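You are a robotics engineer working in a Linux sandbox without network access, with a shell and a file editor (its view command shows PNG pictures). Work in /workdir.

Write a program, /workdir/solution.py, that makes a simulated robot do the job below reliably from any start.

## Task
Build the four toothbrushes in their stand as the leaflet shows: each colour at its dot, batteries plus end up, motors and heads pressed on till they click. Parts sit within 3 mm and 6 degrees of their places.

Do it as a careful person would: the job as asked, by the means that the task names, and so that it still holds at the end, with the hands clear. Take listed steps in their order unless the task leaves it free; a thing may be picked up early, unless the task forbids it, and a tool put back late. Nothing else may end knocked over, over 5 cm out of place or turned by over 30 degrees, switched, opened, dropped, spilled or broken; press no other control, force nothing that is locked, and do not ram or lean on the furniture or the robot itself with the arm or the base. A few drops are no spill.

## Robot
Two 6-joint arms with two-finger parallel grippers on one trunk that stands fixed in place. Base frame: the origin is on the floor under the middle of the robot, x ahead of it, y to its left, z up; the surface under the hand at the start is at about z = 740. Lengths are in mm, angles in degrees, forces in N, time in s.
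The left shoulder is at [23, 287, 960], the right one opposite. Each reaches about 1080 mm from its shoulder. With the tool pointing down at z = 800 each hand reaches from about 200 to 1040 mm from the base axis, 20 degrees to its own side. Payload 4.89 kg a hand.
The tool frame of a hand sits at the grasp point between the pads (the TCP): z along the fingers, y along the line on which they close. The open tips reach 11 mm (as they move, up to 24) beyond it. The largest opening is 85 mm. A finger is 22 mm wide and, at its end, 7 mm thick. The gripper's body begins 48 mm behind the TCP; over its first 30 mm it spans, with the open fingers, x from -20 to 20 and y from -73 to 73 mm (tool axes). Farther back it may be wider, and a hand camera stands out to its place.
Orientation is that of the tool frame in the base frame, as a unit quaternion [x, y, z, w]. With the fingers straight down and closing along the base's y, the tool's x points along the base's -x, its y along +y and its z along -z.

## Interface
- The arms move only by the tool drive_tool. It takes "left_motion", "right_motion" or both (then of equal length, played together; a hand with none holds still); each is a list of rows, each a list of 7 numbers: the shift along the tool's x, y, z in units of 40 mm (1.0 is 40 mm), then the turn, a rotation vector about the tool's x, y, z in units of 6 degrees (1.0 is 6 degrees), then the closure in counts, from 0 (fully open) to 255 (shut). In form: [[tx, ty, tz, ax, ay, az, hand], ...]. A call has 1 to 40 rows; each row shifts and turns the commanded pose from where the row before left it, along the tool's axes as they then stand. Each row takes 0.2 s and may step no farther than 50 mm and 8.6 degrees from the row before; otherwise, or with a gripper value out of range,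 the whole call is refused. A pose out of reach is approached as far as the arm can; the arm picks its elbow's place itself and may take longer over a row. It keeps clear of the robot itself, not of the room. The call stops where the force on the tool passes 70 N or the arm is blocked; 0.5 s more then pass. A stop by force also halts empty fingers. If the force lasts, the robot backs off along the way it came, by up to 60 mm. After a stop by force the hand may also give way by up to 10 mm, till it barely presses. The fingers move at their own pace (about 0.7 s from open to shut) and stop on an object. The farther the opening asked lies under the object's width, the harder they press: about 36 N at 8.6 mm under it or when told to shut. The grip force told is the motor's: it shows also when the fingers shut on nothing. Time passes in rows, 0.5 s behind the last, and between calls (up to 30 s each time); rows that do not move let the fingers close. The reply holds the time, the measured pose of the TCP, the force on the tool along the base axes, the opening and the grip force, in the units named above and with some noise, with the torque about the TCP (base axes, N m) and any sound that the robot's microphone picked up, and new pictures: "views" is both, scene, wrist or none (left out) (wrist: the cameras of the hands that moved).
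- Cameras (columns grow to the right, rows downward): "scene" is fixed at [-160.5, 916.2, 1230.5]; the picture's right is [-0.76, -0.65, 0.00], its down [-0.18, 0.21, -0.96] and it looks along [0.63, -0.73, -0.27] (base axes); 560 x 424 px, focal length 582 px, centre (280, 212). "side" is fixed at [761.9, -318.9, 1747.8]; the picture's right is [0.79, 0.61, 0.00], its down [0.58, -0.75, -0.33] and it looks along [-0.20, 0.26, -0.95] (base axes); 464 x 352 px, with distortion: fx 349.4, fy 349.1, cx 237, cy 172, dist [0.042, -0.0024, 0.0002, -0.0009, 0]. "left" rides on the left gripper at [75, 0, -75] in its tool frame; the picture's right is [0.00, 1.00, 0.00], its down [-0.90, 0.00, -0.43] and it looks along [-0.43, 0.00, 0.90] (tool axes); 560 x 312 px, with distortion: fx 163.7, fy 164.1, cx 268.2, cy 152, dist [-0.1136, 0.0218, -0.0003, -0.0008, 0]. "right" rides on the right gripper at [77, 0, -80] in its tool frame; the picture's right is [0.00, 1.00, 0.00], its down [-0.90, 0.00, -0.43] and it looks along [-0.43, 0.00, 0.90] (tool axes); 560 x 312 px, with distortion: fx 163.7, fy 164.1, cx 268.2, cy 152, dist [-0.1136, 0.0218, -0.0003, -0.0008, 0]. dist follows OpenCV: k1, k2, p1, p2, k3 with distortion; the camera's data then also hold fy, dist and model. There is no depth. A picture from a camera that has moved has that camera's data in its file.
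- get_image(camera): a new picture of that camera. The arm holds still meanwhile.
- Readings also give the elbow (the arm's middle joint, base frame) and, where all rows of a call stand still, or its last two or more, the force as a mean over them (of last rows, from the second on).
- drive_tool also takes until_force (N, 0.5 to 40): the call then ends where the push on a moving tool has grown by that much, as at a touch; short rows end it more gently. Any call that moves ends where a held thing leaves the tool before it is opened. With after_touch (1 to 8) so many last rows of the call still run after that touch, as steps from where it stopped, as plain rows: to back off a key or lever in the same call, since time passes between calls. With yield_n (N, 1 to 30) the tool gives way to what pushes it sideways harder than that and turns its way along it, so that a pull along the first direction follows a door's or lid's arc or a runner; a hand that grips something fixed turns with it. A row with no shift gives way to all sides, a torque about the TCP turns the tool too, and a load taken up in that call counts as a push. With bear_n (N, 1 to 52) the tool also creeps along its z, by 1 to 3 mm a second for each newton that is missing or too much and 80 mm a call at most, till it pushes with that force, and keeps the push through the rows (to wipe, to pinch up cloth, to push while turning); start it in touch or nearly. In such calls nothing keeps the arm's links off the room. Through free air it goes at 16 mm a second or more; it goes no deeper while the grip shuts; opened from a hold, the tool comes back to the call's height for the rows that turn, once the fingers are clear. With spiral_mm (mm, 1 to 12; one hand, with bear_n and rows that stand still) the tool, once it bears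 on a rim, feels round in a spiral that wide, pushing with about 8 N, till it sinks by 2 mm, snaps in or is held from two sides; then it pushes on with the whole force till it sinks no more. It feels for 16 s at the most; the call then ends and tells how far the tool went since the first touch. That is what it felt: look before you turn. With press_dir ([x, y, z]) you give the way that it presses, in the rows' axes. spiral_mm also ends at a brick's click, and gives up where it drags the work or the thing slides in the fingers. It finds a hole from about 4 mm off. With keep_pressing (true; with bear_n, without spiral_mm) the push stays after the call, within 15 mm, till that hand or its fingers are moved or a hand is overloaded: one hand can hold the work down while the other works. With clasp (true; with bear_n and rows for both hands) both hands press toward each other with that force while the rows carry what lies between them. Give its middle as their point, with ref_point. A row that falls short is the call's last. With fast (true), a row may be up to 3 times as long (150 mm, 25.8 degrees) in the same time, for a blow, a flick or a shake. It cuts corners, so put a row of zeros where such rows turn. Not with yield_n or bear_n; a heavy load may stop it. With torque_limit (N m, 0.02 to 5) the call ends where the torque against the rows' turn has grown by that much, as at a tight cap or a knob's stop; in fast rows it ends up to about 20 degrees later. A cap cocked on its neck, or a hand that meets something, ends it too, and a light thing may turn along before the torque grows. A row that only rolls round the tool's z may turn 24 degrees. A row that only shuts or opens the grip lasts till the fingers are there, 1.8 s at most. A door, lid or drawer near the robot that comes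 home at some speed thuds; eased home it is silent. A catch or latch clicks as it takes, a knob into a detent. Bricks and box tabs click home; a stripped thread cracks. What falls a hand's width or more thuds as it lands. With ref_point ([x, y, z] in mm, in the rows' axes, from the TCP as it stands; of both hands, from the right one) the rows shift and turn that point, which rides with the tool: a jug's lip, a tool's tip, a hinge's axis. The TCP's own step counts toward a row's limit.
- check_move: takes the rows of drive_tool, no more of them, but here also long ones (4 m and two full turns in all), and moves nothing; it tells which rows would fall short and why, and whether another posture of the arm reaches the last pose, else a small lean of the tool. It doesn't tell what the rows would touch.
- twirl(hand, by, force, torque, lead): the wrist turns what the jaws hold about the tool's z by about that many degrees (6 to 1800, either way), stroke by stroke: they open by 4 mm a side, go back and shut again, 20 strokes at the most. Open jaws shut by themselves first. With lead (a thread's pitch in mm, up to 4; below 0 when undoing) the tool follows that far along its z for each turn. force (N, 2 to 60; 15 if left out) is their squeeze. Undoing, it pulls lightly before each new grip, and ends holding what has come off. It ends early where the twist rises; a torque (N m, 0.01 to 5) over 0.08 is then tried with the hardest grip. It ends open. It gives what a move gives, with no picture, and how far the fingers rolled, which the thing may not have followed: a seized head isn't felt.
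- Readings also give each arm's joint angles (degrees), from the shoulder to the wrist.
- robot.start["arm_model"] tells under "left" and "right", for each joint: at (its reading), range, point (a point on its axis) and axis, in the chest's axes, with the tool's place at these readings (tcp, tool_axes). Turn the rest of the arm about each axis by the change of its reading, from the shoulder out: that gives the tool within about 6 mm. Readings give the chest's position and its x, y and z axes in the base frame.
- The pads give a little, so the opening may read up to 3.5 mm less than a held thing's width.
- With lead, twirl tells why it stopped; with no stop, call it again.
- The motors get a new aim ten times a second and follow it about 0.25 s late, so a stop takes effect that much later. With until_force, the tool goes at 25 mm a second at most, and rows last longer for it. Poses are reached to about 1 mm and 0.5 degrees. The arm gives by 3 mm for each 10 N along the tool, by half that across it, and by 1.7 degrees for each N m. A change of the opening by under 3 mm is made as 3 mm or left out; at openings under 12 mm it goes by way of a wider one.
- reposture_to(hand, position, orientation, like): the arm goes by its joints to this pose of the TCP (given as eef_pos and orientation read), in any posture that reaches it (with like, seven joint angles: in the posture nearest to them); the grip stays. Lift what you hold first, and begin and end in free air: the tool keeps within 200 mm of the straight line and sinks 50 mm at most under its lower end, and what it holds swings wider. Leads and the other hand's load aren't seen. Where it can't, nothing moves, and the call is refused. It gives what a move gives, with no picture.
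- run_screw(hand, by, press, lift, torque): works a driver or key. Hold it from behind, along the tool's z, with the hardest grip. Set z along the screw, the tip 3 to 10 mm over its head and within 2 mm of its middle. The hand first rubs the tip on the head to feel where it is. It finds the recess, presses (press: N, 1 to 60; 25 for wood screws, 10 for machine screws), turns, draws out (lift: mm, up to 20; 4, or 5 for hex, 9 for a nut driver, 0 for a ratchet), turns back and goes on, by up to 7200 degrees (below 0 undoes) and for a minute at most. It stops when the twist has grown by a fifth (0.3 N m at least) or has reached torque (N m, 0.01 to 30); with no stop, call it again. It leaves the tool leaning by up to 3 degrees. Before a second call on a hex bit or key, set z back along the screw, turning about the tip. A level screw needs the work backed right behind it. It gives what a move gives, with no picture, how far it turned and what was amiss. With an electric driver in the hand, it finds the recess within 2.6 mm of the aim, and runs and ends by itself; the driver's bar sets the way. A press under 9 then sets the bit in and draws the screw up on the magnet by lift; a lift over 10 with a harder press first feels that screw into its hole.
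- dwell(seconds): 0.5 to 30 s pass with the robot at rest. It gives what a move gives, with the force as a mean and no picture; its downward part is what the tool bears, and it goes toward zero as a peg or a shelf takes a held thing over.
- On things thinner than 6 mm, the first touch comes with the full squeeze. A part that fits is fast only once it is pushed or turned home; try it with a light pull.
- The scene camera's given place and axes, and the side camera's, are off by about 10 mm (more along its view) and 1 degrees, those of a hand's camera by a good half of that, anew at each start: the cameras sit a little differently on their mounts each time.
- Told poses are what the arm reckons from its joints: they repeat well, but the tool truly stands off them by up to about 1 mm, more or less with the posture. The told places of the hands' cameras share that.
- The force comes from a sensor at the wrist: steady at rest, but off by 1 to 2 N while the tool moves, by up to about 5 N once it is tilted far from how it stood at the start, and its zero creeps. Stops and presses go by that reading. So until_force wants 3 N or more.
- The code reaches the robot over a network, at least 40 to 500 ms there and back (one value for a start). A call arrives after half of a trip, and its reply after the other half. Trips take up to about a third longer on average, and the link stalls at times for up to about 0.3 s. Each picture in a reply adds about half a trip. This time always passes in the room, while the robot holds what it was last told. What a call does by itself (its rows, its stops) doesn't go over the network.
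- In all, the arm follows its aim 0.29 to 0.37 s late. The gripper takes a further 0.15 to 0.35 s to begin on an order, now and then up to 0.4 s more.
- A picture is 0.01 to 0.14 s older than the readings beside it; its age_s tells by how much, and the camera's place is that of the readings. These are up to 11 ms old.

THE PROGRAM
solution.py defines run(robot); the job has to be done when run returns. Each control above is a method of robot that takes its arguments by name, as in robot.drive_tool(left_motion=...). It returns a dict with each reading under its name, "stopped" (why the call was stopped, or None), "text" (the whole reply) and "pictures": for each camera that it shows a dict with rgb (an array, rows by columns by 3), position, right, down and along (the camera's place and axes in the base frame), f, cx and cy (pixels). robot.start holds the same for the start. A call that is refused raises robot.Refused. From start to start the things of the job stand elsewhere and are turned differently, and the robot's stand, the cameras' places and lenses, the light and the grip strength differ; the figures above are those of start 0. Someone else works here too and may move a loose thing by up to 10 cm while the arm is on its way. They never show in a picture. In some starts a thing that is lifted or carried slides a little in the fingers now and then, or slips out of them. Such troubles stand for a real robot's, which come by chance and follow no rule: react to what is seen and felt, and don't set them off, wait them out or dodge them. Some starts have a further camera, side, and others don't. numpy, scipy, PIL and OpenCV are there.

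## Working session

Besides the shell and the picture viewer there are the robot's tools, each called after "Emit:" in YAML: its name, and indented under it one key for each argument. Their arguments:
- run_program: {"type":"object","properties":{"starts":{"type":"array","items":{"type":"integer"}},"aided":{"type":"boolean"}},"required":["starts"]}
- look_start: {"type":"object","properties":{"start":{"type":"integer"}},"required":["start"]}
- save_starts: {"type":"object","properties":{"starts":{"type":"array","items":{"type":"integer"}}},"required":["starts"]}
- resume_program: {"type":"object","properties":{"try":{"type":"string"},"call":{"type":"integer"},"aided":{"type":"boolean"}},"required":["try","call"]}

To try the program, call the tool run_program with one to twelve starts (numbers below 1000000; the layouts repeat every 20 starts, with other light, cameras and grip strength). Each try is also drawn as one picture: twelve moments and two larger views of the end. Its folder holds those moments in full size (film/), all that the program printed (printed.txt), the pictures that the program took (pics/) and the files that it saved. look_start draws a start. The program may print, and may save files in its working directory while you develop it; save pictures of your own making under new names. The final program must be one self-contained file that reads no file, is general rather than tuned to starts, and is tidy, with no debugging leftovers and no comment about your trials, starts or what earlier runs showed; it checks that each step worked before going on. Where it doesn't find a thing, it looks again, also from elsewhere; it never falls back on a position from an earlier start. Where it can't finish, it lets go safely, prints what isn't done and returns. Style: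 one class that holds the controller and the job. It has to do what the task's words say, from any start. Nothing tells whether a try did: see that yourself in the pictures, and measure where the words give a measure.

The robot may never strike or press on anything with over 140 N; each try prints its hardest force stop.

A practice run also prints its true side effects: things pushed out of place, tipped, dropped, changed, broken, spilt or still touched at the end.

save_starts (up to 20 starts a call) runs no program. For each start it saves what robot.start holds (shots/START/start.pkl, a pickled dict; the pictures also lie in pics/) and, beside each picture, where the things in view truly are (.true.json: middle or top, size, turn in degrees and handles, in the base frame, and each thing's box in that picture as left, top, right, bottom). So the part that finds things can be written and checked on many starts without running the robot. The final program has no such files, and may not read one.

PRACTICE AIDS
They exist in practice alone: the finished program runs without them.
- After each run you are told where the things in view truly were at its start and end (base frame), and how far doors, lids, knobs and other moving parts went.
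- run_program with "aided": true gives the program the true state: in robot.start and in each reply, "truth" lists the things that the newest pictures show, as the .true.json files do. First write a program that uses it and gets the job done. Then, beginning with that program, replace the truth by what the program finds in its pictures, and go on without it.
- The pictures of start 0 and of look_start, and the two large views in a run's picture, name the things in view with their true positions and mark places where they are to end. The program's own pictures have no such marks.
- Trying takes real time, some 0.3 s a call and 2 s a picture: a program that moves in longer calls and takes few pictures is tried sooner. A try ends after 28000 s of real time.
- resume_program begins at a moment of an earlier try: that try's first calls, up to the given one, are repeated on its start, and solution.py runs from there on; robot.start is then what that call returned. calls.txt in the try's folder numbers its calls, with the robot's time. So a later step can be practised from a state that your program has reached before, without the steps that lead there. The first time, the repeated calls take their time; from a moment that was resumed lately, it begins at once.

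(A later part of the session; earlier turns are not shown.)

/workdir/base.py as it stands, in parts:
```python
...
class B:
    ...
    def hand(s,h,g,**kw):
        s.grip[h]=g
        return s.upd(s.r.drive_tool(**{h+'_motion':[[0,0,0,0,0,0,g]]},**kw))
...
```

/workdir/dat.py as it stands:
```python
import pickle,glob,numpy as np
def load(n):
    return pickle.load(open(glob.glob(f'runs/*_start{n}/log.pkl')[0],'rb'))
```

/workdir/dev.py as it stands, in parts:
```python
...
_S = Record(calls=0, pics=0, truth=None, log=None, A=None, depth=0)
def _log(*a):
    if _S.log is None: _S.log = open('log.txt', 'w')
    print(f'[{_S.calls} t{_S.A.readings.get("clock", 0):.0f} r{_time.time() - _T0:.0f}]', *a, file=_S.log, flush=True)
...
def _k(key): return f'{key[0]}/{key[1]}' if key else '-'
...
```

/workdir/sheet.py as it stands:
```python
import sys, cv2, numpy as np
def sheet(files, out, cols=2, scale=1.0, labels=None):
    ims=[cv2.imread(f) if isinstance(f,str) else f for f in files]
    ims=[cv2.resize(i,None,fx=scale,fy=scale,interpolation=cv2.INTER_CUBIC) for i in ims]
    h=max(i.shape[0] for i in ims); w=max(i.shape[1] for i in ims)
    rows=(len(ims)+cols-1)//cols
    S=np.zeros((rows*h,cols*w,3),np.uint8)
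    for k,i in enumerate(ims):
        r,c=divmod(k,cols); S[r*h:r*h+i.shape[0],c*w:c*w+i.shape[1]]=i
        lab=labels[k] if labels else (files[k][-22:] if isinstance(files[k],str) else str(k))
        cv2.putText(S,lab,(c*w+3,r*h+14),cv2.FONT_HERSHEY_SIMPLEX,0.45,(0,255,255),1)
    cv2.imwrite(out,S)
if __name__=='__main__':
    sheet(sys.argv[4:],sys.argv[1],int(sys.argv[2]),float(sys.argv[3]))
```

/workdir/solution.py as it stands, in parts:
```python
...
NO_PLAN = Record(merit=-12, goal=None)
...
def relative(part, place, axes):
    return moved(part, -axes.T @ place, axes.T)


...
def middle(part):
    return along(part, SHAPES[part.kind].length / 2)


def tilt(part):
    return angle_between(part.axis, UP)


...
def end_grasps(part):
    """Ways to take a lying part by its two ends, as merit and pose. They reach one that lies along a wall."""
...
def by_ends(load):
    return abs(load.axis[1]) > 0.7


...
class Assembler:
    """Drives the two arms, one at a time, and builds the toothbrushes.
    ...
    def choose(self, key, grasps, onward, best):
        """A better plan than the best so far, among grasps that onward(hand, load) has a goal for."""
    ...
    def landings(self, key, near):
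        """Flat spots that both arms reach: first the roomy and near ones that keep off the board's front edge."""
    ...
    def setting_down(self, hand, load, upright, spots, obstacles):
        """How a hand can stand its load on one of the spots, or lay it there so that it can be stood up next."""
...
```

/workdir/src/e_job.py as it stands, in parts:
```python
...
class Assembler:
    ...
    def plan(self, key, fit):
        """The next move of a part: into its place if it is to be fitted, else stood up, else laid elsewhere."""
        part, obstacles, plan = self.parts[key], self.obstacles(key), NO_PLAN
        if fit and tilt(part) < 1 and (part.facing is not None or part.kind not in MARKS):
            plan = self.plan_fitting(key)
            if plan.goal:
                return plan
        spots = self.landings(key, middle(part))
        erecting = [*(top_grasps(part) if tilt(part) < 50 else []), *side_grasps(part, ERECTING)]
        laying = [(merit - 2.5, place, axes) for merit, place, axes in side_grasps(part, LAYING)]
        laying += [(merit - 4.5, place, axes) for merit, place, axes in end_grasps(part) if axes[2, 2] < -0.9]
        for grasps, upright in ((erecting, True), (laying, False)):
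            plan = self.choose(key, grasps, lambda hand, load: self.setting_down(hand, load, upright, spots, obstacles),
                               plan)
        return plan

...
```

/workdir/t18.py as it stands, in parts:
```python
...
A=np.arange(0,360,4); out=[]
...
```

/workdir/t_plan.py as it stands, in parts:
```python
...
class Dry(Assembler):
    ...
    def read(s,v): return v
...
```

```bash
cd /workdir && cat build.py; echo ------; cat dev.py; echo -----; grep -n "def end_grasps" -B3 -A32 src/c_solids.py
```

```text
# python3 build.py final | dev [keep] [statefile]
import os,glob,sys,base64,zlib,re
s=''.join(open(f).read() for f in sorted(glob.glob('/workdir/src/[a-e]_*.py')))
if sys.argv[1]=='dev':
    keep=int(sys.argv[2]) if len(sys.argv)>2 else 1
    st=sys.argv[3] if len(sys.argv)>3 else None
    s+=f"\nKEEP={keep}\nFAULTS={os.environ.get('FAULTS',0)}\nSTATE={base64.b64encode(zlib.compress(open(st,'rb').read())) if st else None!r}\nCALLS={int(re.findall(r'state_([0-9]+)',st)[0]) if st else 0}\n"+open('/workdir/dev.py').read()
compile(s,'s','exec'); open('/workdir/solution.py','w').write(s); print(s.count('\n'),'lines')
------


# ================================================================ dev only
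import time as _time, pickle as _pickle, traceback as _tb, base64 as _b64, zlib as _zlib, resource as _res
_T0 = _time.time()
_S = Record(calls=0, pics=0, truth=None, log=None, A=None, depth=0)
def _log(*a):
    if _S.log is None: _S.log = open('log.txt', 'w')
    print(f'[{_S.calls} t{_S.A.readings.get("clock", 0):.0f} r{_time.time() - _T0:.0f}]', *a, file=_S.log, flush=True)
def _v(v, d=1): return '(' + ','.join(f'{x:.{d}f}' for x in np.ravel(v)) + ')'
def _k(key): return f'{key[0]}/{key[1]}' if key else '-'
def _p(p):
    if p is None: return 'None'
    return f'{p.kind[:3]}:{p.colour[:1]} m{_v(middle(p))} t{tilt(p):.1f}' + (f' a{azimuth(p.axis):.0f}' if tilt(p) > 1 else '') + (f' f{azimuth(p.facing):.1f}' if p.facing is not None else '')
def _true(p, hand):
    if not _S.truth or p is None: return ''
    T = [t for t in _S.truth if p.kind in t['name']]
    if not T: return ' T-'
    c = [to_bench(hand.calibration, np.array(t['centre'], float), np.eye(3))[0] for t in T]
    k = int(np.argmin([np.linalg.norm(x - middle(p)) for x in c]))
    return f' | true d{_v(c[k] - middle(p))} t{T[k].get("tilt")} yaw{T[k].get("yaw", T[k].get("turn"))}'
class _Robot:
    def __init__(s, r): s.r = r; s.start = r.start; s.Refused = r.Refused
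    def __getattr__(s, n):
        def call(**k):
            rep = getattr(s.r, n)(**k); _S.calls += 1
            if n == 'get_image': _S.pics += 1; _S.truth = rep.get('truth')
            if rep.get('heard') or (rep.get('stopped') and 'as was asked' not in rep['stopped']): _log('  !!', rep.get('heard'), rep.get('stopped'))
            return rep
        return call
def _wrap(name, before=None, after=None):
    f = getattr(Assembler, name)
    def g(self, *a, **k):
        if before: before(self, *a, **k)
        r = f(self, *a, **k)
        if after: after(self, r, *a, **k)
        return r
    setattr(Assembler, name, g)
def _state(A, key, crowded):
    d = {k: v for k, v in vars(A).items() if k != 'robot'}
    d['readings'] = {k: v for k, v in A.readings.items() if k not in ('pictures', 'truth', 'text')}
    d['hands'] = [{k: v for k, v in vars(h).items() if k not in ('rays', 'masks')} for h in A.hands]
    d['failed_grasps'] = []
    _pickle.dump(d, open(f'state_{_S.calls}.pkl', 'wb'))
    _log('== advance', _k(key))
def _keep(A, view, *a, **k):
    h = view.hand
    view.n = _S.calls
    if KEEP:
        d = dict(n=_S.calls, hand=h.name, told=view.told, focal=view.focal, centre=view.centre, dist=view.dist, tool=view.tool, opening=view.opening, cal=h.calibration, grey=getattr(h, 'grey', None),
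                 leaflet=A.leaflet, parts=dict(A.parts), load=h.load, truth=_S.truth, why=_tb.extract_stack()[-3].name, png=cv2.imencode('.png', view.rgb)[1].tobytes() if KEEP > 1 else None)
        _pickle.dump(d, open('views.pkl', 'ab'))
def _hs(A, h):
    R = A.readings
    return f'F{_v(R[h.name + "_wrist_force"])} w{R[h.name + "_grip_width"]}' + (f' foot{_v(A.held(h).base, 2)} t{tilt(A.held(h)):.1f}' if h.load else f' tcp{_v(A.pose(h)[0])}')
def _plan(A, P, key, fit):
    if _tb.extract_stack()[-3].name == 'ease': return
    if P.goal is None: return _log(' plan none')
    p = A.parts[key]
    _log(f' plan {P.hand.name} m{P.merit:.1f} slant{angle_between(P.axes[:, 2], -p.axis):.0f} roll{np.degrees(np.arcsin(P.axes[2, 1])):.0f} down{angle_between(P.axes[:, 2], -UP):.0f} open{P.opening:.0f} gap{A.clearance(P.hand, P.place, P.axes, (P.opening, KINDS[p.kind].width), A.obstacles(key)):.1f}',
         {k: (_v(v, 0) if isinstance(v, np.ndarray) else v if isinstance(v, bool) else round(float(v), 1)) for k, v in vars(P.goal).items() if v is not None})
_wrap('advance', _state)
_wrap('shoot', None, _keep)
_wrap('get_bearings', None, lambda A, r: (_log('cal', [_v(h.calibration) for h in A.hands], 'leaflet', _v(A.leaflet), list(A.holes)), [_log('  ', _k(k), _p(p)) for k, p in A.parts.items()]))
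_wrap('look', None, lambda A, r, h, pts, earlier, *a, **k: setattr(_S, 'ns', [v.n for v in earlier] + [r.n]))
_wrap('examine', None, lambda A, r, key, h: _log(' examined', _k(key), h.name, list(_S.ns), _p(A.parts.get(key)), _true(A.parts.get(key), h)))
_wrap('plan', None, _plan)
_wrap('lose', lambda A, key, place: _log(' LOSE', _k(key), _v(place), _tb.extract_stack()[-3].name))
_wrap('pick_out', None, lambda A, r, keys, *a: 0 < len(keys) < 16 and _log(' pick_out', [(_k(k), _p(A.parts.get(k))) for k in keys]))
_wrap('search_all', lambda A, key: _log(' search_all', _k(key)))
_wrap('grip', None, lambda A, r, h, o: _log('  grip', round(o), _hs(A, h)))
_wrap('bear', None, lambda A, r, h, n, *a, **k: _log('  bear', n, k or '', _hs(A, h)))
_wrap('steer', None, lambda A, r, h, foot, yaw: _log('  steer', _v(A.held(h).base - foot, 2)))
_wrap('slide', None, lambda A, r, h, *a, **k: 'until_force' in k and _tb.extract_stack()[-3].name != 'steer' and _log('  guarded', r, _hs(A, h)))
for _n in ('turn_to_front', 'press_from_top'): _wrap(_n, lambda A, key, *a, _n=_n: _log(' ', _n, _k(key)))
_wrap('unload', lambda A, h, anywhere: _log('  unload', anywhere, _hs(A, h)))
for _n in ('enter_hole', 'enter_shaft'): _wrap(_n, None, lambda A, r, h, *a: _log('  entered', _hs(A, h)))
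_slide_of = slide_of
def slide_of(p, v):
    d = _slide_of(p, v); _log('  slide_of', d, _true(p, v.hand)); return d
_wrap('recover', lambda A: _log(' SETBACK', __import__('sys').exc_info()[1]))
_wrap('on_aim', None, lambda A, r, h: r or _log('  off aim', _hs(A, h)))
_wrap('battery_inside', None, lambda A, r, key: _log('  inside', _k(key), r))
if FAULTS:
    def _drop(A, h, why):
        _log(' FAULT', why, _k(h.key), _v(A.held(h).base)); _S.faults[h.key] += 1
        A.robot.drive_tool(**{h.name + '_motion': [[0] * 6 + [round(np.interp(h.width + 14, *OPENINGS))]]})
        A.grip(h, 0)
    _drive, _steer, _press, _seating, _take = Assembler.drive, Assembler.steer, Assembler.press, Assembler.seating, Assembler.take
    def _chance(h, p, head): return not _S.faults[h.key] and _S.rng.random() < (head if h.key[0] == 'head' else p * FAULTS)
    def drive(A, h, poses, **k):
        if h.load and len(poses) > 6 and not k and _chance(h, 1, 0.5):
            _drive(A, h, poses[:_S.rng.integers(2, max(len(poses) - 3, 3))]); _drop(A, h, 'travel')
        return _drive(A, h, poses, **k)
    def take(A, key, plan):
        _take(A, key, plan); h = plan.hand
        if h.docked: return
        if _chance(h, 2, 0.55):
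            A.rise(h, _S.rng.uniform(5, 26)); _drop(A, h, 'lift')
    steer = _steer; Assembler.take = take
    def press(A, h, key, lowest):
        if h.load and _S.rng.random() < FAULTS * 1.5:
            _log(' FAULT weak', _k(key)); A.bear(h, 8); A.bear(h, 3); return
        _press(A, h, key, lowest)
    def seating(A, key, h, load, obstacles):
        g = _seating(A, key, h, load, obstacles)
        if g and key == ('motor', _S.askew) and not mounted(A.parts[key]): g.yaw += 9
        return g
    Assembler.drive, Assembler.steer, Assembler.press, Assembler.seating = drive, steer, press, seating
_has_moved, _locate = has_moved, locate
def has_moved(part, views):
    f, met = fit_edges(part, views, (2, 2, 0.5), (1, 1, 1)); l = likeness(part, views)
    _log(f'  last look d{_v(middle(f) - middle(part))} met{met:.2f} like{-9 if l is None else l:.2f}', _true(part, views[0].hand))
    return _has_moved(part, views)
def locate(guess, views, rng, fitted):
    p = _locate(guess, views, rng, fitted)
    q = p or refine(guess, views); l = likeness(q, views)
    _log(f'  locate {p is not None} d{_v(middle(q) - middle(guess))} met{fit_edges(q, views, spans=(1.5,))[1]:.2f} like{-9 if l is None else l:.2f}', (bore_contrast(q, views), bore_contrast(turned_over(q), views)) if q.kind == 'barrel' else '')
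    return p
def run(robot):
    _S.rng = np.random.default_rng(int(abs(sum(robot.start['left_eef_pos']) + sum(robot.start['right_eef_pos'])) * 10) + int(robot.start['pictures']['scene']['rgb'].sum()) if 'scene' in robot.start['pictures'] else 0); _S.faults = Counter(); _S.askew = COLOURS[_S.rng.integers(4)]
    try:
        if STATE:
            A = _S.A = Assembler.__new__(Assembler); vars(A).update(_pickle.loads(_zlib.decompress(_b64.b64decode(STATE))))
            A.hands = [Record(**h, rays=None, masks={}) for h in A.hands]; A.robot = _Robot(robot); A.get_bearings = lambda: None; _S.calls = CALLS
        else:
            A = _S.A = Assembler(_Robot(robot))
        A.run()
    except Exception:
        print(_tb.format_exc()[-900:]); _log(_tb.format_exc())
    for k, p in A.parts.items(): _log('end', _k(k), _p(p))
    print(f'calls {_S.calls} pics {_S.pics} sim {A.readings["clock"]:.0f} real {_time.time() - _T0:.0f} cpu {_time.process_time():.0f} mem {_res.getrusage(0).ru_maxrss // 1024}')
-----
254-                yield merit, along(part, s) - bite * kind.width / 2 * side - corner, axes
255-
256-
257:def end_grasps(part):
258-    """Ways to take a lying part by its two ends, as merit and pose. They reach one that lies along a wall."""
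259-    reach, radius = finger_reach(SHAPES[part.kind].length), KINDS[part.kind].width / 2
260-    for flip, roll, shift, bite in product((1, -1), (0, -15, 15), (0, -3.5, 3.5, -7.5, 7.5), (0.65, 0.4)):
261-        axes = tool_axes(turn(part.axis, roll) @ unit(part.axis[2] * part.axis - UP), flip * part.axis)
262-        merit = 5 * (bite - 0.65) - abs(roll) / 25 - abs(shift) / 5
263-        yield merit, middle(part) + axes @ [shift, 0, bite * radius - reach], axes
264-
265-
266-def by_ends(load):
267-    return abs(load.axis[1]) > 0.7
268-
269-
270-def grip_width(load):
271-    """How wide a part is between the pads; it is given in the tool frame."""
272-    return SHAPES[load.kind].length if by_ends(load) else KINDS[load.kind].width
273-
274-
275-def in_grip(part, place, axes):
276-    """A part in the tool frame, once the pads have centred it."""
277-    load = relative(part, place, axes)
278-    flat = np.array([1.0, 0.0, 1.0])
279-    if by_ends(load):
280-        return moved(load, middle(load) * (flat - 1), np.eye(3))
281-    load = moved(load, np.zeros(3), swing(load.axis, unit(load.axis * flat)))
282-    load.base = load.base * flat
283-    if part.kind == 'head' and part.facing is not None and load.axis[2] < -0.95:
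284-        load.facing = np.sign(load.facing[0]) * np.cross(load.axis, [0.0, 1.0, 0.0])
285-    return load
286-
287-
288-def upright_pose(load, foot, yaw):
289-    """A pose of the tool in which its load stands on a point."""
```

```bash
cd /workdir && cat >> dev.py <<'EOF'
if ENDS:
    _S.ended = set()
    _plan0, _take0 = Assembler.plan, Assembler.take
    def plan(A, key, fit):
        part = A.parts[key]
        if tilt(part) > 70 and key not in _S.ended:
            obstacles, spots = A.obstacles(key), A.landings(key, middle(part))
            g = [(m - 4.5, p, a) for m, p, a in end_grasps(part) if a[2, 2] < -0.9]
            P = A.choose(key, g, lambda hand, load: A.setting_down(hand, load, False, spots, obstacles), NO_PLAN)
            if P.goal:
                if _tb.extract_stack()[-2].name != 'ease': _log(' END PLAN', _k(key), P.hand.name, round(P.merit, 2), P.opening)
                return P
        return _plan0(A, key, fit)
    def take(A, key, plan):
        if by_ends(relative(A.parts[key], plan.place, plan.axes)): _S.ended.add(key)
        return _take0(A, key, plan)
    Assembler.plan, Assembler.take = plan, take
EOF
sed -i 's/\\nFAULTS={os.environ.get(.FAULTS.,0)}/\\nENDS={os.environ.get("ENDS",0)}\\nFAULTS={os.environ.get("FAULTS",0)}/' build.py; cat build.py | sed -n 7p
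python3 - <<'EOF'
s=open('/workdir/build.py').read()
s=s.replace('os.environ.get("ENDS",0)',"os.environ.get('ENDS',0)").replace('os.environ.get("FAULTS",0)',"os.environ.get('FAULTS',0)")
open('/workdir/build.py','w').write(s)
EOF
ENDS=1 python3 build.py dev 2; grep -n "^ENDS\|^FAULTS" solution.py; nproc; cat t_plan.py | head -60
```

```text
    s+=f"\nKEEP={keep}\nENDS={os.environ.get("ENDS",0)}\nFAULTS={os.environ.get("FAULTS",0)}\nSTATE={base64.b64encode(zlib.compress(open(st,'rb').read())) if st else None!r}\nCALLS={int(re.findall(r'state_([0-9]+)',st)[0]) if st else 0}\n"+open('/workdir/dev.py').read()
1992 lines
1840:ENDS=1
1841:FAULTS=0
2
# offline: planner + routes on a kinematic stub.  SRC=dir python3 t_plan.py 100 101
import time,glob,sys,pickle,os
exec(''.join(open(f).read() for f in sorted(glob.glob(os.environ.get('SRC','src')+'/[a-e]_*.py'))))
from dat import *
cals=pickle.load(open('cals.pkl','rb'))
class Stub:
    class Refused(Exception): pass
    def __init__(s,start): s.start=start; s.r=dict(start); s.rows=0; s.P={h:(np.array(start[h+'_eef_pos']),Rotation.from_quat(start[h+'_orientation']).as_matrix()) for h in HANDS}; s.A=None; s.H=[]; s.G=[]
    def drive_tool(s,**k):
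        h='left' if 'left_motion' in k else 'right'; p,R=s.P[h]; assert len(k[h+'_motion'])<=40
        hand=s.A.hands[h=='right']; cru=sys._getframe(3).f_code.co_name=='cruise'
        for r in k[h+'_motion']:
            assert np.linalg.norm(r[:3])*40<=50 and np.linalg.norm(r[3:6])*6<=8.6,r
            for _ in range(2):
                p=p+R@turn(r[3:6],-3*_)@np.array(r[:3])*20; R=R@turn(r[3:6],3)
                if hand.load and cru:
                    pl,ax=to_bench(hand.calibration,p,R); L=skin(moved(hand.load,pl,ax)); pts=np.vstack([L[::3],pl+gripper_points(24,14)@ax.T]); O=s.A.obstacles(None)[::2]
                    s.G.append(min(cdist(pts,O).min(),(pts[:,2]-ground(pts)).min())); s.H.append((L[:,2].min(),L[:,0].mean()))
            s.rows+=1
        s.rows+=3; s.P[h]=(p,R); s.r[h+'_eef_pos']=p; s.r[h+'_orientation']=Rotation.from_matrix(R).as_quat(); s.r['stopped']=None
        return s.r
class Dry(Assembler):
    def width(s,h): return KINDS[s.cur[0]].width if hasattr(s,'cur') else 85
    def take(s,key,plan): s.cur=key; s.takes+=1; super().take(key,plan)
    def shoot(s,h):
        p,R=s.pose(h); s.pics+=1; return Record(p=p+R@CAMERA)
    def read(s,v): return v
    def get_bearings(s):
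        for h in s.hands: s.set_calibration(h,cals[s.n][h.name]); s.sweep(h,0)
        s.leaflet,parts=pickle.load(open(f'v/parts{s.n}.pkl','rb')); s.holes=dict(zip(COLOURS,HOLES)); k=0
        for p in parts:
            if p.bad: continue
            p.sure=True; p.facing=None
            if p.kind=='barrel' and tilt(p)>45 and p.axis[0]<0: p=turned_over(p)
            if p.kind=='battery': s.parts['battery',COLOURS[k]]=p; k+=1
            else: s.parts[p.kind,p.colour]=p
        for key in product(KINDS,COLOURS):
            if key not in s.parts: s.parts[key]=make_part(key[0],key[1],(124,322,-12) if key[0]=='barrel' else (10,398,-12),UP)
    def examine(s,key,hand):
        p=s.parts[key]; V=[]
        g=height_over_ground(p.kind,p.base[None],p.axis[None])[0]
        if g<-5 and key not in s.done: p.base[2]-=g
        for _ in range(2): V.append(s.look(hand,along(p,np.linspace(5,45,5)),V,key))
        if tilt(p)<5:
            p.axis=UP.copy()
            if p.facing is None and p.kind in('motor','head'): p.facing=FRONT if p.kind=='head' else heading(s.rng.uniform(0,360))
    def plan(s,key,fit):
        P=super().plan(key,fit); p=s.parts[key]
        if sys._getframe(1).f_code.co_name=='ease': return P
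        if P.goal is None: s.out+=f' [{key[0][:3]}{key[1][0]} NONE]'; return P
        if P.goal.spot is not None: s.spots.append(int(P.goal.spot[0]))
        if P.merit<-3.5: s.out+=f' [{key[0][:3]}{key[1][0]} m{P.merit:.1f}]'
        return P
    def press(s,h,key,low): s.done.add(key); s.slide(h,*(lambda p,R:(np.r_[p[:2],low+3.5],R))(*s.aim(h)))
behind=lambda v,p:v
has_moved=lambda p,v:False
_print=print
for n in map(int,sys.argv[1:]):
    t=time.time(); R=Stub(load(n)['start']); A=R.A=Dry(R); A.n=n; A.out=''; A.pics=A.takes=0; A.spots=[]
    def print(x): A.out+='' if x.startswith('All') else ' '+x
```

```bash
cd /workdir && sed -i 's/def width(s,h): return KINDS\[s.cur\[0\]\].width if hasattr(s,.cur.) else 85/def width(s,h): return getattr(s,"w",85)/; s/def take(s,key,plan): s.cur=key; s.takes+=1;/def take(s,key,plan): s.cur=key; s.w=grip_width(relative(s.parts[key],plan.place,plan.axes)); s.out+=" END"*(s.w>40); s.takes+=1;/' t_plan.py && (timeout 560 python3 t_plan.py 100 101 102 103 104 105 106 107 108 109 > /tmp/p1.txt 2>&1 & timeout 560 python3 t_plan.py 110 111 112 113 114 115 116 117 118 119 > /tmp/p2.txt 2>&1; wait); cut -c1-220 /tmp/p1.txt /tmp/p2.txt
```

```text
Traceback (most recent call last):
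  File "/workdir/t_plan.py", line 61, in <module>
    A.run(); H=np.array(R.H); _print(n,A.out[:200],f'| sim {R.rows*.2:.0f} takes {A.takes} cpu {time.time()-t:.0f} h{np.percentile(H[:,0],[25,50,75]).round()} gap {min(R.G):.0f} spots {dict(Counter(A.spots))}',flush=True
    ~~~~~^^
  File "<string>", line 1827, in run
  File "<string>", line 1816, in do_step
  File "<string>", line 1790, in advance
  File "<string>", line 1773, in move
  File "<string>", line 1666, in insert
  File "<string>", line 1639, in enter_shaft
  File "<string>", line 1628, in check_head
  File "<string>", line 1061, in slide_of
AttributeError: 'types.SimpleNamespace' object has no attribute 'shades'
Traceback (most recent call last):
  File "/workdir/t_plan.py", line 61, in <module>
    A.run(); H=np.array(R.H); _print(n,A.out[:200],f'| sim {R.rows*.2:.0f} takes {A.takes} cpu {time.time()-t:.0f} h{np.percentile(H[:,0],[25,50,75]).round()} gap {min(R.G):.0f} spots {dict(Counter(A.spots))}',flush=True
    ~~~~~^^
  File "<string>", line 1827, in run
  File "<string>", line 1816, in do_step
  File "<string>", line 1790, in advance
  File "<string>", line 1770, in move
  File "/workdir/t_plan.py", line 24, in take
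    def take(s,key,plan): s.cur=key; s.w=grip_width(relative(s.parts[key],plan.place,plan.axes)); s.out+=" END"*(s.w>40); s.takes+=1; super().take(key,plan)
                                                                                                         ~~~~~~^^~~~~~~~
TypeError: can't multiply sequence by non-int of type 'numpy.bool'
```

```bash
cd /workdir && sed -i 's/s.out+=" END"\*(s.w>40)/s.out+=f" END:{key[0]}"*bool(s.w>40)/; s/^has_moved=lambda p,v:False/has_moved=lambda p,v:False; slide_of=lambda p,v:0/' t_plan.py && (timeout 570 python3 t_plan.py 100 101 102 103 104 105 106 107 108 109 > /tmp/p1.txt 2>&1 & timeout 570 python3 t_plan.py 110 111 112 113 114 115 116 117 118 119 > /tmp/p2.txt 2>&1; wait); cut -c1-220 /tmp/p1.txt /tmp/p2.txt
```

```text
100  | sim 910 takes 22 cpu 27 h[ 71. 110. 118.] gap 27 spots {-90: 2, -110: 4}
101  | sim 974 takes 24 cpu 28 h[ 50.  90. 118.] gap 23 spots {-90: 1, -110: 7}
102  [motg m-4.8] END:motor | sim 960 takes 24 cpu 34 h[ 50.  87. 118.] gap 24 spots {-90: 2, -110: 5, -130: 1}
103  | sim 944 takes 23 cpu 35 h[ 49.  93. 118.] gap 26 spots {-110: 7}
104  [motg m-5.9] | sim 881 takes 22 cpu 36 h[ 48.  94. 118.] gap 27 spots {-110: 5, 70: 1}
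105  | sim 901 takes 21 cpu 24 h[ 60.  97. 119.] gap 27 spots {-90: 1, -110: 4}
106  | sim 797 takes 19 cpu 18 h[ 72. 117. 132.] gap 24 spots {-110: 3}
107  | sim 941 takes 23 cpu 29 h[ 50.  95. 118.] gap 24 spots {-110: 6, 70: 1}
108  [motr m-4.7] END:motor | sim 1038 takes 25 cpu 38 h[ 45.  93. 118.] gap 32 spots {-110: 10}
109  [motb m-6.3] | sim 802 takes 19 cpu 28 h[ 68. 110. 128.] gap 27 spots {-110: 3}
110  [motr m-3.8] [motb m-6.2] END:motor | sim 806 takes 20 cpu 25 h[ 68. 104. 120.] gap 24 spots {-110: 4}
111  [moty m-5.2] [motr m-5.7] | sim 881 takes 21 cpu 33 h[ 68. 118. 135.] gap 28 spots {-110: 4, -130: 1}
112  | sim 912 takes 21 cpu 22 h[ 68. 110. 130.] gap 29 spots {-110: 5}
113  [batb m-4.3] [motr m-3.7] | sim 1006 takes 25 cpu 40 h[ 52.  85. 118.] gap 26 spots {-90: 3, -110: 6}
114  | sim 886 takes 21 cpu 31 h[ 62. 110. 155.] gap 25 spots {-110: 6}
115  [motr m-4.5] [motg m-4.8] | sim 1012 takes 25 cpu 40 h[ 53.  86. 118.] gap 27 spots {-90: 2, -50: 2, -110: 5}
116  [motr m-5.9] | sim 914 takes 23 cpu 27 h[ 52.  90. 128.] gap 26 spots {-110: 7}
117  [motb m-3.7] [motr m-4.7] END:motor | sim 1001 takes 24 cpu 32 h[ 47.  86. 118.] gap 26 spots {-110: 8}
118  | sim 813 takes 19 cpu 17 h[ 68. 111. 141.] gap 25 spots {-110: 3}
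119  [bary m-4.9] END:barrel | sim 891 takes 22 cpu 27 h[ 55.  89. 118.] gap 27 spots {-110: 6}
```

```bash
cd /workdir && sed -i 's/laying += \[(merit - 4.5, place, axes) for merit/laying += [(merit - 7, place, axes) for merit/' src/e_job.py && grep -n "NO_PLAN =" src/*.py && ENDS=1 python3 build.py dev 2
```

```text
src/a_geom.py:88:NO_PLAN = Record(merit=-12, goal=None)
1992 lines
```

Emit:
run_program:
  starts: [533,539,522]
  aided: true

```text
start 533: the program ran to its end; ended at 1729 s after 740 calls; force stops 0; side effects: none; picture: runs/021_start533/film.png
truly, at the start (base frame, mm): toothbrush barrel middle [814.0, 37.0, 752.0], turned 86.0 degrees; toothbrush battery middle [790.0, 331.0, 747.0], turned 138.0 degrees; toothbrush barrel middle [660.0, 170.0, 789.0], turned -20.0 degrees; toothbrush battery middle [611.0, 120.0, 777.0], turned -158.0 degrees; toothbrush barrel middle [765.0, 200.0, 789.0], turned 75.0 degrees; toothbrush battery middle [543.0, -42.0, 777.0], turned 142.0 degrees; toothbrush barrel middle [795.0, 129.0, 777.0], turned -124.0 degrees; toothbrush battery middle [520.0, -169.0, 777.0], turned -119.0 degrees; red banded motor middle [736.0, -241.0, 764.0], turned 149.0 degrees; brush head middle [559.0, -355.0, 790.0], turned -90.0 degrees; yellow banded motor middle [732.0, -424.0, 752.0], turned -51.0 degrees; brush head middle [559.0, -205.0, 790.0], turned -90.0 degrees; green banded motor middle [790.0, -198.0, 753.0], turned 68.0 degrees; brush head middle [559.0, -305.0, 790.0], turned -90.0 degrees; blue banded motor middle [787.0, -295.0, 753.0], turned -122.0 degrees; brush head middle [559.0, -255.0, 790.0], turned -90.0 degrees
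truly, at the end (base frame, mm): toothbrush barrel middle [670.0, 50.0, 797.0], turned -62.0 degrees; toothbrush battery middle [670.0, 50.0, 799.0], turned 173.0 degrees; toothbrush barrel middle [670.0, -10.0, 797.0], turned -4.0 degrees; toothbrush barrel middle [670.0, -69.0, 797.0], turned 75.0 degrees; toothbrush battery middle [670.0, -69.0, 799.0], turned 120.0 degrees; toothbrush barrel middle [670.0, -130.0, 797.0], turned -109.0 degrees; toothbrush battery middle [669.0, -130.0, 799.0], turned -116.0 degrees; red banded motor middle [670.0, 50.0, 864.0], turned -90.0 degrees; brush head middle [668.0, 50.0, 918.0], turned -90.0 degrees; yellow banded motor middle [670.0, -10.0, 864.0], turned -91.0 degrees; brush head middle [668.0, -10.0, 918.0], turned -91.0 degrees; green banded motor middle [670.0, -69.0, 864.0], turned -89.0 degrees; brush head middle [668.0, -69.0, 918.0], turned -92.0 degrees; blue banded motor middle [670.0, -130.0, 864.0], turned -91.0 degrees; brush head middle [668.0, -130.0, 918.0], turned -90.0 degrees
Setback: the red battery has moved.
Setback: the red battery has moved.
Setback: the red battery has moved.
Setback: the red battery has moved.
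Setback: the red battery has moved.
All four toothbrushes are built.
calls 740 pics 164 sim 1729 real 2009 cpu 98 mem 231

start 539: the program ran to its end; ended at 1334 s after 661 calls; force stops 0; side effects: none; picture: runs/021_start539/film.png
truly, at the start (base frame, mm): toothbrush barrel middle [787.0, 88.0, 777.0], turned -58.0 degrees; toothbrush battery middle [578.0, -111.0, 777.0], turned 144.0 degrees; toothbrush barrel middle [828.0, 224.0, 752.0], turned -88.0 degrees; toothbrush battery middle [653.0, 318.0, 765.0], turned 107.0 degrees; toothbrush barrel middle [792.0, -206.0, 777.0], turned -58.0 degrees; toothbrush battery middle [516.0, 213.0, 777.0], turned 109.0 degrees; toothbrush barrel middle [745.0, 144.0, 789.0], turned 79.0 degrees; toothbrush battery middle [607.0, 309.0, 765.0], turned -178.0 degrees; red banded motor middle [748.0, -296.0, 764.0], turned 151.0 degrees; brush head middle [559.0, -405.0, 790.0], turned -90.0 degrees; yellow banded motor middle [730.0, -492.0, 752.0], turned 138.0 degrees; brush head middle [559.0, -255.0, 790.0], turned -90.0 degrees; green banded motor middle [626.0, -262.0, 764.0], turned 0.0 degrees; brush head middle [559.0, -355.0, 790.0], turned -90.0 degrees; blue banded motor middle [804.0, -360.0, 752.0], turned 28.0 degrees; brush head middle [559.0, -305.0, 790.0], turned -90.0 degrees
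truly, at the end (base frame, mm): toothbrush barrel middle [670.0, -1.0, 797.0], turned -43.0 degrees; toothbrush battery middle [670.0, -1.0, 799.0], turned 131.0 degrees; toothbrush barrel middle [669.0, -61.0, 797.0], turned -179.0 degrees; toothbrush battery middle [669.0, -181.0, 799.0], turned 101.0 degrees; toothbrush barrel middle [669.0, -121.0, 797.0], turned -58.0 degrees; toothbrush battery middle [669.0, -61.0, 799.0], turned 64.0 degrees; toothbrush barrel middle [670.0, -181.0, 797.0], turned 96.0 degrees; toothbrush battery middle [669.0, -120.0, 799.0], turned -172.0 degrees; red banded motor middle [670.0, -1.0, 864.0], turned -92.0 degrees; brush head middle [668.0, -1.0, 918.0], turned -90.0 degrees; yellow banded motor middle [669.0, -61.0, 864.0], turned -89.0 degrees; brush head middle [668.0, -61.0, 918.0], turned -90.0 degrees; green banded motor middle [669.0, -121.0, 864.0], turned -90.0 degrees; brush head middle [667.0, -121.0, 918.0], turned -90.0 degrees; blue banded motor middle [670.0, -181.0, 864.0], turned -91.0 degrees; brush head middle [668.0, -181.0, 918.0], turned -90.0 degrees
All four toothbrushes are built.
calls 661 pics 143 sim 1334 real 1613 cpu 61 mem 231

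start 522: the program ran to its end; ended at 1503 s after 758 calls; force stops 0; side effects: none; picture: runs/021_start522/film.png
truly, at the start (base frame, mm): toothbrush barrel middle [747.0, 245.0, 789.0], turned -178.0 degrees; toothbrush battery middle [443.0, 6.0, 747.0], turned -89.0 degrees; toothbrush barrel middle [796.0, 176.0, 777.0], turned -52.0 degrees; toothbrush battery middle [501.0, 241.0, 777.0], turned -122.0 degrees; toothbrush barrel middle [827.0, -103.0, 752.0], turned 88.0 degrees; toothbrush battery middle [608.0, 186.0, 777.0], turned -105.0 degrees; toothbrush barrel middle [737.0, 50.0, 789.0], turned -109.0 degrees; toothbrush battery middle [500.0, -85.0, 777.0], turned -124.0 degrees; red banded motor middle [731.0, -272.0, 766.0], turned -14.0 degrees; brush head middle [559.0, -355.0, 790.0], turned -90.0 degrees; yellow banded motor middle [734.0, -444.0, 752.0], turned 100.0 degrees; brush head middle [559.0, -205.0, 790.0], turned -90.0 degrees; green banded motor middle [605.0, -228.0, 764.0], turned 87.0 degrees; brush head middle [559.0, -305.0, 790.0], turned -90.0 degrees; blue banded motor middle [644.0, -330.0, 764.0], turned 90.0 degrees; brush head middle [559.0, -255.0, 790.0], turned -90.0 degrees
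truly, at the end (base frame, mm): toothbrush barrel middle [670.0, 50.0, 797.0], turned -179.0 degrees; toothbrush battery middle [670.0, -130.0, 799.0], turned -112.0 degrees; toothbrush barrel middle [669.0, -10.0, 797.0], turned -39.0 degrees; toothbrush battery middle [669.0, -10.0, 799.0], turned -118.0 degrees; toothbrush barrel middle [670.0, -70.0, 797.0], turned 36.0 degrees; toothbrush battery middle [670.0, 50.0, 799.0], turned -89.0 degrees; toothbrush barrel middle [670.0, -130.0, 797.0], turned -92.0 degrees; toothbrush battery middle [669.0, -70.0, 799.0], turned -151.0 degrees; red banded motor middle [670.0, 50.0, 864.0], turned -91.0 degrees; brush head middle [668.0, 50.0, 918.0], turned -89.0 degrees; yellow banded motor middle [669.0, -10.0, 864.0], turned -90.0 degrees; brush head middle [667.0, -10.0, 918.0], turned -89.0 degrees; green banded motor middle [670.0, -70.0, 864.0], turned -90.0 degrees; brush head middle [668.0, -70.0, 918.0], turned -90.0 degrees; blue banded motor middle [670.0, -130.0, 864.0], turned -90.0 degrees; brush head middle [668.0, -130.0, 918.0], turned -91.0 degrees
All four toothbrushes are built.
calls 758 pics 165 sim 1503 real 1824 cpu 72 mem 230
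```

```bash
cd /workdir && grep -h "END PLAN" runs/021_start*/log.txt | wc -l; grep -n "has moved" runs/021_start533/log.txt | cut -c1-80; n=$(grep -n "has moved" runs/021_start533/log.txt | head -1 | cut -d: -f1); sed -n "$((n-18)),$((n+60))p" runs/021_start533/log.txt | cut -c1-190
```

```text
11
189:[282 t650 r670]  SETBACK the red battery has moved
197:[291 t672 r693]  SETBACK the red battery has moved
205:[300 t699 r720]  SETBACK the red battery has moved
213:[309 t726 r747]  SETBACK the red battery has moved
222:[319 t757 r777]  SETBACK the red battery has moved
[262 t598 r610]   steer (-0.07,-0.30,2.00)
[263 t599 r611]   steer (0.13,-0.10,2.40)
[264 t601 r613]   steer (0.23,-0.30,2.00)
[265 t603 r617]   guarded False F(-0.2,-0.3,-0.6) w14.0 foot(0.53,-90.27,79.50) t0.1
[265 t603 r617]   entered F(-0.2,-0.3,-0.6) w14.0 foot(0.53,-90.27,79.50) t0.1
[266 t607 r626]   guarded False F(-0.1,-0.4,-0.2) w14.0 foot(0.23,-90.27,48.20) t0.1
[267 t608 r628]   grip 22 F(0.0,-0.6,0.2) w22.0 tcp(0.0,-90.3,108.5)
[268 t610 r629]   off aim F(-0.2,-0.2,-1.0) w22.0 tcp(-0.4,-90.5,153.4)
[272 t618 r638]   locate True d(0.3,-0.2,0.0) met0.92 like0.70 (np.float64(1.8464114497942938), None)
[272 t618 r638]  examined barrel/blue right [270, 272] bar:b m(0.2,-90.5,45.5) t0.0  | true d(0.2,1.3,-1.2) t0 yaw-109.0
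[272 t618 r639]  plan left m-5.5 slant135 roll0 down44 open21 gap3.8 {'upright': False, 'spot': '(-110,0,0)', 'yaw': -90.0, 'cost': 0.0}
[272 t618 r639] == advance battery/red
[275 t631 r650]   off aim F(-0.9,-0.9,0.5) w85.0 tcp(125.6,376.6,109.5)
[279 t638 r657]   locate True d(-0.0,-0.0,0.3) met0.86 like0.94 
[279 t638 r657]  examined battery/red left [277, 279] bat:b m(120.6,370.7,-4.4) t91.3 a49  | true d(1.1,0.3,-1.7) t90 yaw138.0
[279 t638 r658]  plan left m-4.8 slant135 roll0 down44 open21 gap4.2 {'upright': False, 'spot': '(-110,0,0)', 'yaw': -90.0, 'cost': 0.0}
[281 t650 r668]   guarded False F(0.0,-0.4,0.4) w20.9 tcp(111.5,360.8,62.6)
[282 t650 r670]   last look d(0.0,0.0,0.0) met0.00 like-9.00  | true d(1.1,0.3,-1.7) t90 yaw138.0
[282 t650 r670]  SETBACK the red battery has moved
[283 t652 r673]  plan left m-6.3 slant135 roll0 down44 open21 gap4.2 {'upright': False, 'spot': '(-110,0,0)', 'yaw': -90.0, 'cost': 0.0}
[283 t652 r673] == advance battery/red
[288 t663 r684]   locate True d(0.0,0.8,-0.4) met0.93 like0.71 
[288 t663 r684]  examined battery/red left [286, 288] bat:b m(120.6,371.5,-4.8) t89.5 a49  | true d(1.0,-0.5,-1.3) t90 yaw138.0
[288 t663 r685]  plan left m-6.4 slant135 roll0 down46 open21 gap3.7 {'upright': False, 'spot': '(-110,0,0)', 'yaw': -90.0, 'cost': 0.0}
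[290 t672 r692]   guarded False F(-0.3,-0.5,0.4) w20.9 tcp(110.2,361.4,61.0)
[291 t672 r693]   last look d(0.0,0.0,0.0) met0.00 like-9.00  | true d(1.0,-0.5,-1.3) t90 yaw138.0
[291 t672 r693]  SETBACK the red battery has moved
[292 t675 r696]  plan left m-7.4 slant110 roll14 down25 open21 gap2.5 {'upright': False, 'spot': '(-110,0,0)', 'yaw': 0.0, 'cost': 0.0}
[292 t675 r696] == advance battery/red
[297 t690 r711]   locate True d(-0.2,-0.7,0.1) met0.84 like0.66 
[297 t690 r711]  examined battery/red left [295, 297] bat:b m(120.4,370.8,-4.6) t91.0 a49  | true d(1.2,0.2,-1.4) t90 yaw138.0
[297 t690 r712]  plan left m-7.5 slant135 roll14 down46 open21 gap2.6 {'upright': False, 'spot': '(-110,40,0)', 'yaw': -90.0, 'cost': 0.0}
[299 t699 r719]   guarded False F(-0.2,-0.2,-0.1) w20.5 tcp(102.5,376.2,63.0)
[300 t699 r720]   last look d(0.0,0.0,0.0) met0.00 like-9.00  | true d(1.2,0.2,-1.4) t90 yaw138.0
[300 t699 r720]  SETBACK the red battery has moved
[301 t701 r723]  plan left m-7.8 slant135 roll0 down44 open21 gap3.9 {'upright': False, 'spot': '(-110,0,0)', 'yaw': -90.0, 'cost': 0.0}
[301 t701 r723] == advance battery/red
[306 t714 r736]   locate True d(0.3,0.0,0.1) met0.82 like0.93 
[306 t714 r736]  examined battery/red left [304, 306] bat:b m(120.7,370.8,-4.6) t91.1 a48  | true d(0.9,0.2,-1.5) t90 yaw138.0
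[306 t714 r737]  plan left m-7.8 slant135 roll0 down44 open21 gap4.0 {'upright': False, 'spot': '(-110,0,0)', 'yaw': -90.0, 'cost': 0.0}
[308 t726 r746]   guarded False F(0.3,0.1,-0.2) w20.9 tcp(110.8,361.5,62.3)
[309 t726 r747]   last look d(0.0,0.0,0.0) met0.00 like-9.00  | true d(0.9,0.2,-1.5) t90 yaw138.0
[309 t726 r747]  SETBACK the red battery has moved
[310 t728 r749]  plan left m-8.7 slant135 roll14 down46 open30 gap2.1 {'upright': False, 'spot': '(-110,60,0)', 'yaw': -90.0, 'cost': 0.0}
[310 t728 r749] == advance battery/red
[315 t742 r762]   locate True d(0.1,0.7,-0.2) met0.81 like0.61 
[315 t742 r762]  examined battery/red left [313, 315] bat:b m(120.8,371.5,-4.8) t90.0 a48  | true d(0.8,-0.4,-1.3) t90 yaw138.0
[315 t742 r764]  plan left m-9.0 slant135 roll14 down47 open21 gap2.5 {'upright': False, 'spot': '(-110,0,0)', 'yaw': -90.0, 'cost': 0.1}
[316 t752 r772]   off aim F(-0.4,-0.5,0.0) w21.2 tcp(98.5,373.6,115.3)
[318 t757 r776]   guarded False F(0.0,-0.3,-0.5) w21.2 tcp(98.5,370.7,61.2)
[319 t757 r777]   last look d(0.0,0.0,0.0) met0.00 like-9.00  | true d(0.8,-0.4,-1.3) t90 yaw138.0
[319 t757 r777]  SETBACK the red battery has moved
[320 t760 r779]  plan left m-9.1 slant135 roll0 down45 open21 gap3.7 {'upright': False, 'spot': '(-110,20,0)', 'yaw': -90.0, 'cost': 0.0}
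[320 t760 r779] == advance battery/red
[325 t770 r790]   locate True d(-0.1,0.5,0.6) met0.82 like0.70 
[325 t770 r790]  examined battery/red left [323, 325] bat:b m(120.7,372.0,-4.2) t88.1 a50  | true d(0.9,-1.0,-1.9) t90 yaw138.0
[325 t770 r791]  plan left m-7.4 slant110 roll14 down26 open21 gap3.0 {'upright': False, 'spot': '(-110,80,0)', 'yaw': 0.0, 'cost': 0.0}
[327 t780 r798]   guarded False F(0.0,0.2,0.1) w20.9 tcp(105.3,379.5,63.0)
[328 t780 r799]   last look d(-0.2,-0.9,0.0) met0.91 like-9.00  | true d(0.9,-1.0,-1.9) t90 yaw138.0
[329 t784 r802]   guarded False F(0.2,0.1,0.5) w20.9 tcp(114.3,373.3,20.5)
[330 t785 r804]   grip 0 F(0.2,0.0,0.2) w13.3 tcp(114.3,373.3,20.4)
[334 t799 r822]   guarded False F(-0.6,0.4,0.1) w13.0 foot(-86.01,79.68,16.30) t90.1
[335 t801 r827]   guarded True F(-1.4,0.7,0.6) w13.0 foot(-85.51,79.68,8.30) t90.1
[336 t803 r830]   grip 26 F(-0.9,0.5,-0.1) w26.3 tcp(-108.4,80.8,33.6)
[337 t804 r831] == advance battery/red
[343 t822 r848]   locate True d(0.6,2.1,-0.1) met0.65 like0.68 
[343 t822 r848]  examined battery/red left [340, 343] bat:b m(-109.4,81.9,8.1) t88.0 a-180  | true d(-1.4,-0.5,-2.2) t90 yaw-91.0
[343 t822 r848]  END PLAN battery/red left -4.81 65.0
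[345 t829 r854]   guarded False F(-0.3,0.3,0.7) w65.2 tcp(-107.9,82.2,69.6)
[346 t829 r855]   last look d(-1.0,0.1,-0.0) met0.79 like0.85  | true d(-1.4,-0.5,-2.2) t90 yaw-91.0
[347 t833 r858]   guarded False F(-0.5,0.3,0.4) w65.2 tcp(-108.9,81.9,25.2)
[348 t836 r861]   grip 0 F(-0.6,0.7,0.4) w50.8 tcp(-109.0,82.1,25.4)
[352 t845 r875]   guarded False F(-0.1,0.0,0.2) w50.8 foot(-111.79,44.70,14.38) t89.9
[353 t847 r878]   guarded True F(-0.1,0.4,0.8) w50.8 foot(-111.79,44.86,8.83) t89.8
[354 t848 r881]   grip 61 F(0.3,0.3,0.2) w61.6 tcp(-111.6,20.5,26.2)
[355 t850 r882]  plan left m-0.0 slant40 roll0 down50 open21 gap6.9 {'upright': True, 'spot': '(-110,20,0)', 'yaw': 0.0, 'cost': 0.0}
[355 t850 r882] == advance battery/red
[360 t860 r892]   locate True d(0.1,-1.0,-1.8) met0.92 like0.90 
[360 t860 r892]  examined battery/red left [358, 360] bat:b m(-111.5,19.3,7.1) t89.7 a-91  | true d(0.6,1.0,-1.2) t90 yaw-1.0
```

```bash
cd /workdir && grep -n "^def has_moved" -A14 src/d_find.py; grep -n "^def fit_edges" -A48 src/d_find.py; cat rv.py | head -30
```

```text
476:def has_moved(part, views):
477-    fitted, met = fit_edges(part, views, (2, 2, 0.5), (1, 1, 1))
478-    return met < 0.5 or np.linalg.norm(middle(fitted) - middle(part)) > 2.5
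479-
480-
481-def slide_of(part, view):
482-    """How far a held head lies beyond its pose, along its axis, going by where its colour ends."""
483-    s = np.arange(30, -40, -0.5)
484-    side = unit(np.cross(part.axis, view.p - part.base))
485-    strip = along(part, s)[:, None] + 5 * np.cross(side, part.axis) + np.outer([-1, 0, 1], side)
486-    shade = sample(view.shades[..., SHADES.index(part.colour)].astype(np.float32), project(view, strip)).mean(1)
487-    return -s[np.cumsum(np.clip(shade, -30, 30)).argmax()]
288:def fit_edges(part, views, shift=(9, 9, 9), lean=(20, 20, 20), frame=np.eye(3), spans=(3, 2.5, 2, 1.5, 1.5)):
289-    """Move a part onto its edges in the views. shift and lean tell how unsure its pose is, along frame's axes.
290-
291-    Returns the part and the share of its edges that were met.
292-    """
293-    pivot, total, met = middle(part), np.zeros(6), 0.0
294-    stiffness = np.diag(0.6 / np.r_[shift, np.radians(lean)])
295-    fitted = part
296-    for span in spans:
297-        rows = []
298-        for view in views:
299-            points, ways = outline(fitted, view)
300-            if len(points):
301-                offsets, weights, gains = edge_offsets(view, points, ways, span)
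302-                rows.append(np.c_[gains @ frame, np.cross(points - middle(fitted), gains) @ frame, offsets, weights])
303-        if not rows:
304-            return part, 0.0
305-        rows, step = np.vstack(rows), np.zeros(6)
306-        for tolerance in (span / 2, span / 3, span / 4):
307-            weight = np.sqrt(rows[:, 7] / (1 + ((rows[:, 6] - rows[:, :6] @ step) / tolerance) ** 2) / 4)
308-            step = np.linalg.lstsq(np.vstack([rows[:, :6] * weight[:, None], stiffness]),
309-                                   np.r_[rows[:, 6] * weight, -stiffness @ total], rcond=None)[0]
310-        total += step
311-        met = np.mean((np.abs(rows[:, 6] - rows[:, :6] @ step) < 0.8) & (rows[:, 7] > 0))
312-        R = Rotation.from_rotvec(frame @ total[3:]).as_matrix()
313-        fitted = moved(part, pivot + frame @ total[:3] - R @ pivot, R)
314-    return fitted, met
315-
316-
317-def refine(part, views):
318-    """A resting part, fitted to its edges. One that is about upright on the ground is taken to stand on it."""
319-    part = fit_edges(part, views)[0]
320-    upright = abs(part.axis[2]) > np.cos(np.radians(7))
321-    if upright:
322-        axis = np.sign(part.axis[2]) * UP
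323-        part = make_part(part.kind, part.colour, middle(part) - SHAPES[part.kind].length / 2 * axis, axis)
324-    for _ in range(2):
325-        gap = height_over_ground(part.kind, part.base[None], part.axis[None])[0]
326-        resting = abs(gap) < (12 if upright and part.kind == 'head' else 4 if upright else 2.5)
327-        part.base[2] -= gap * resting
328-        part = fit_edges(part, views, (9, 9, 0.03 if resting else 9), (1e-3 if upright else 1,) * 3, spans=(2, 1.5))[0]
329-    return part
330-
331-
332-def find_part(kind, colour, views, area, leaflet, rng):
333-    """The best match for a part in an area, or None; views have to hide the parts that are known."""
334-    found = []
335-    for spot in spots(colour, views, area, leaflet)[:6]:
336-        part, mark = best_pose(kind, colour, spot, views, rng)
# views of a dev run
import time,glob,sys,pickle
exec(''.join(open(f).read() for f in sorted(glob.glob('/workdir/src/[a-e]_*.py'))))
from sheet import sheet
_cache={}
def index(run):
    run=glob.glob(f'/workdir/runs/*{run}')[-1] if not run.startswith('/') else run
    if run not in _cache:
        f=open(run+'/views.pkl','rb'); D={}
        while True:
            try: d=pickle.load(f)
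            except EOFError: break
            d['run']=run; D[d['n']]=d
            for p in [*d['parts'].values(),d['load']]:
                if p is not None and not hasattr(p,'sure'): p.sure=False
        fs=sorted((f for f in glob.glob(run+'/pics/*.png') if not f.split('/')[-1].startswith('000_')),key=lambda f:int(f.split('/')[-1].split('_')[0]))[-len(D):]
        for d,f in zip(D.values(),fs): d['file']=f; assert d['hand'] in f
        _cache[run]=D
    return _cache[run]
_m={}
def view(run,n):
    D=index(run); d=D[n]
    bgr=cv2.imdecode(np.frombuffer(d['png'],np.uint8),1)[...,::-1] if d['png'] else cv2.imread(d['file'])
    last=[x for x in D.values() if x['hand']==d['hand']][-1]
    v=Record(rgb=np.ascontiguousarray(bgr[...,::-1]),told=d['told'],focal=d['focal'],centre=d['centre'],dist=d['dist'],d=d,n=n,opening=d['opening'])
    place_view(v,last['cal']); v.tool=to_bench(last['cal'],*d['tool']); k=(d['run'],d['hand'])
    if k not in _m: _m[k]=pixel_rays(v)
    if k+(d['opening'],) not in _m: _m[k+(d['opening'],)]=gripper_mask(v,*v.tool,d['opening'])
    read_view(v,_m[k],_m[k+(d['opening'],)],last['grey'],list(D.values())[-1]['leaflet']); v.cal=last['cal']
    return v
```

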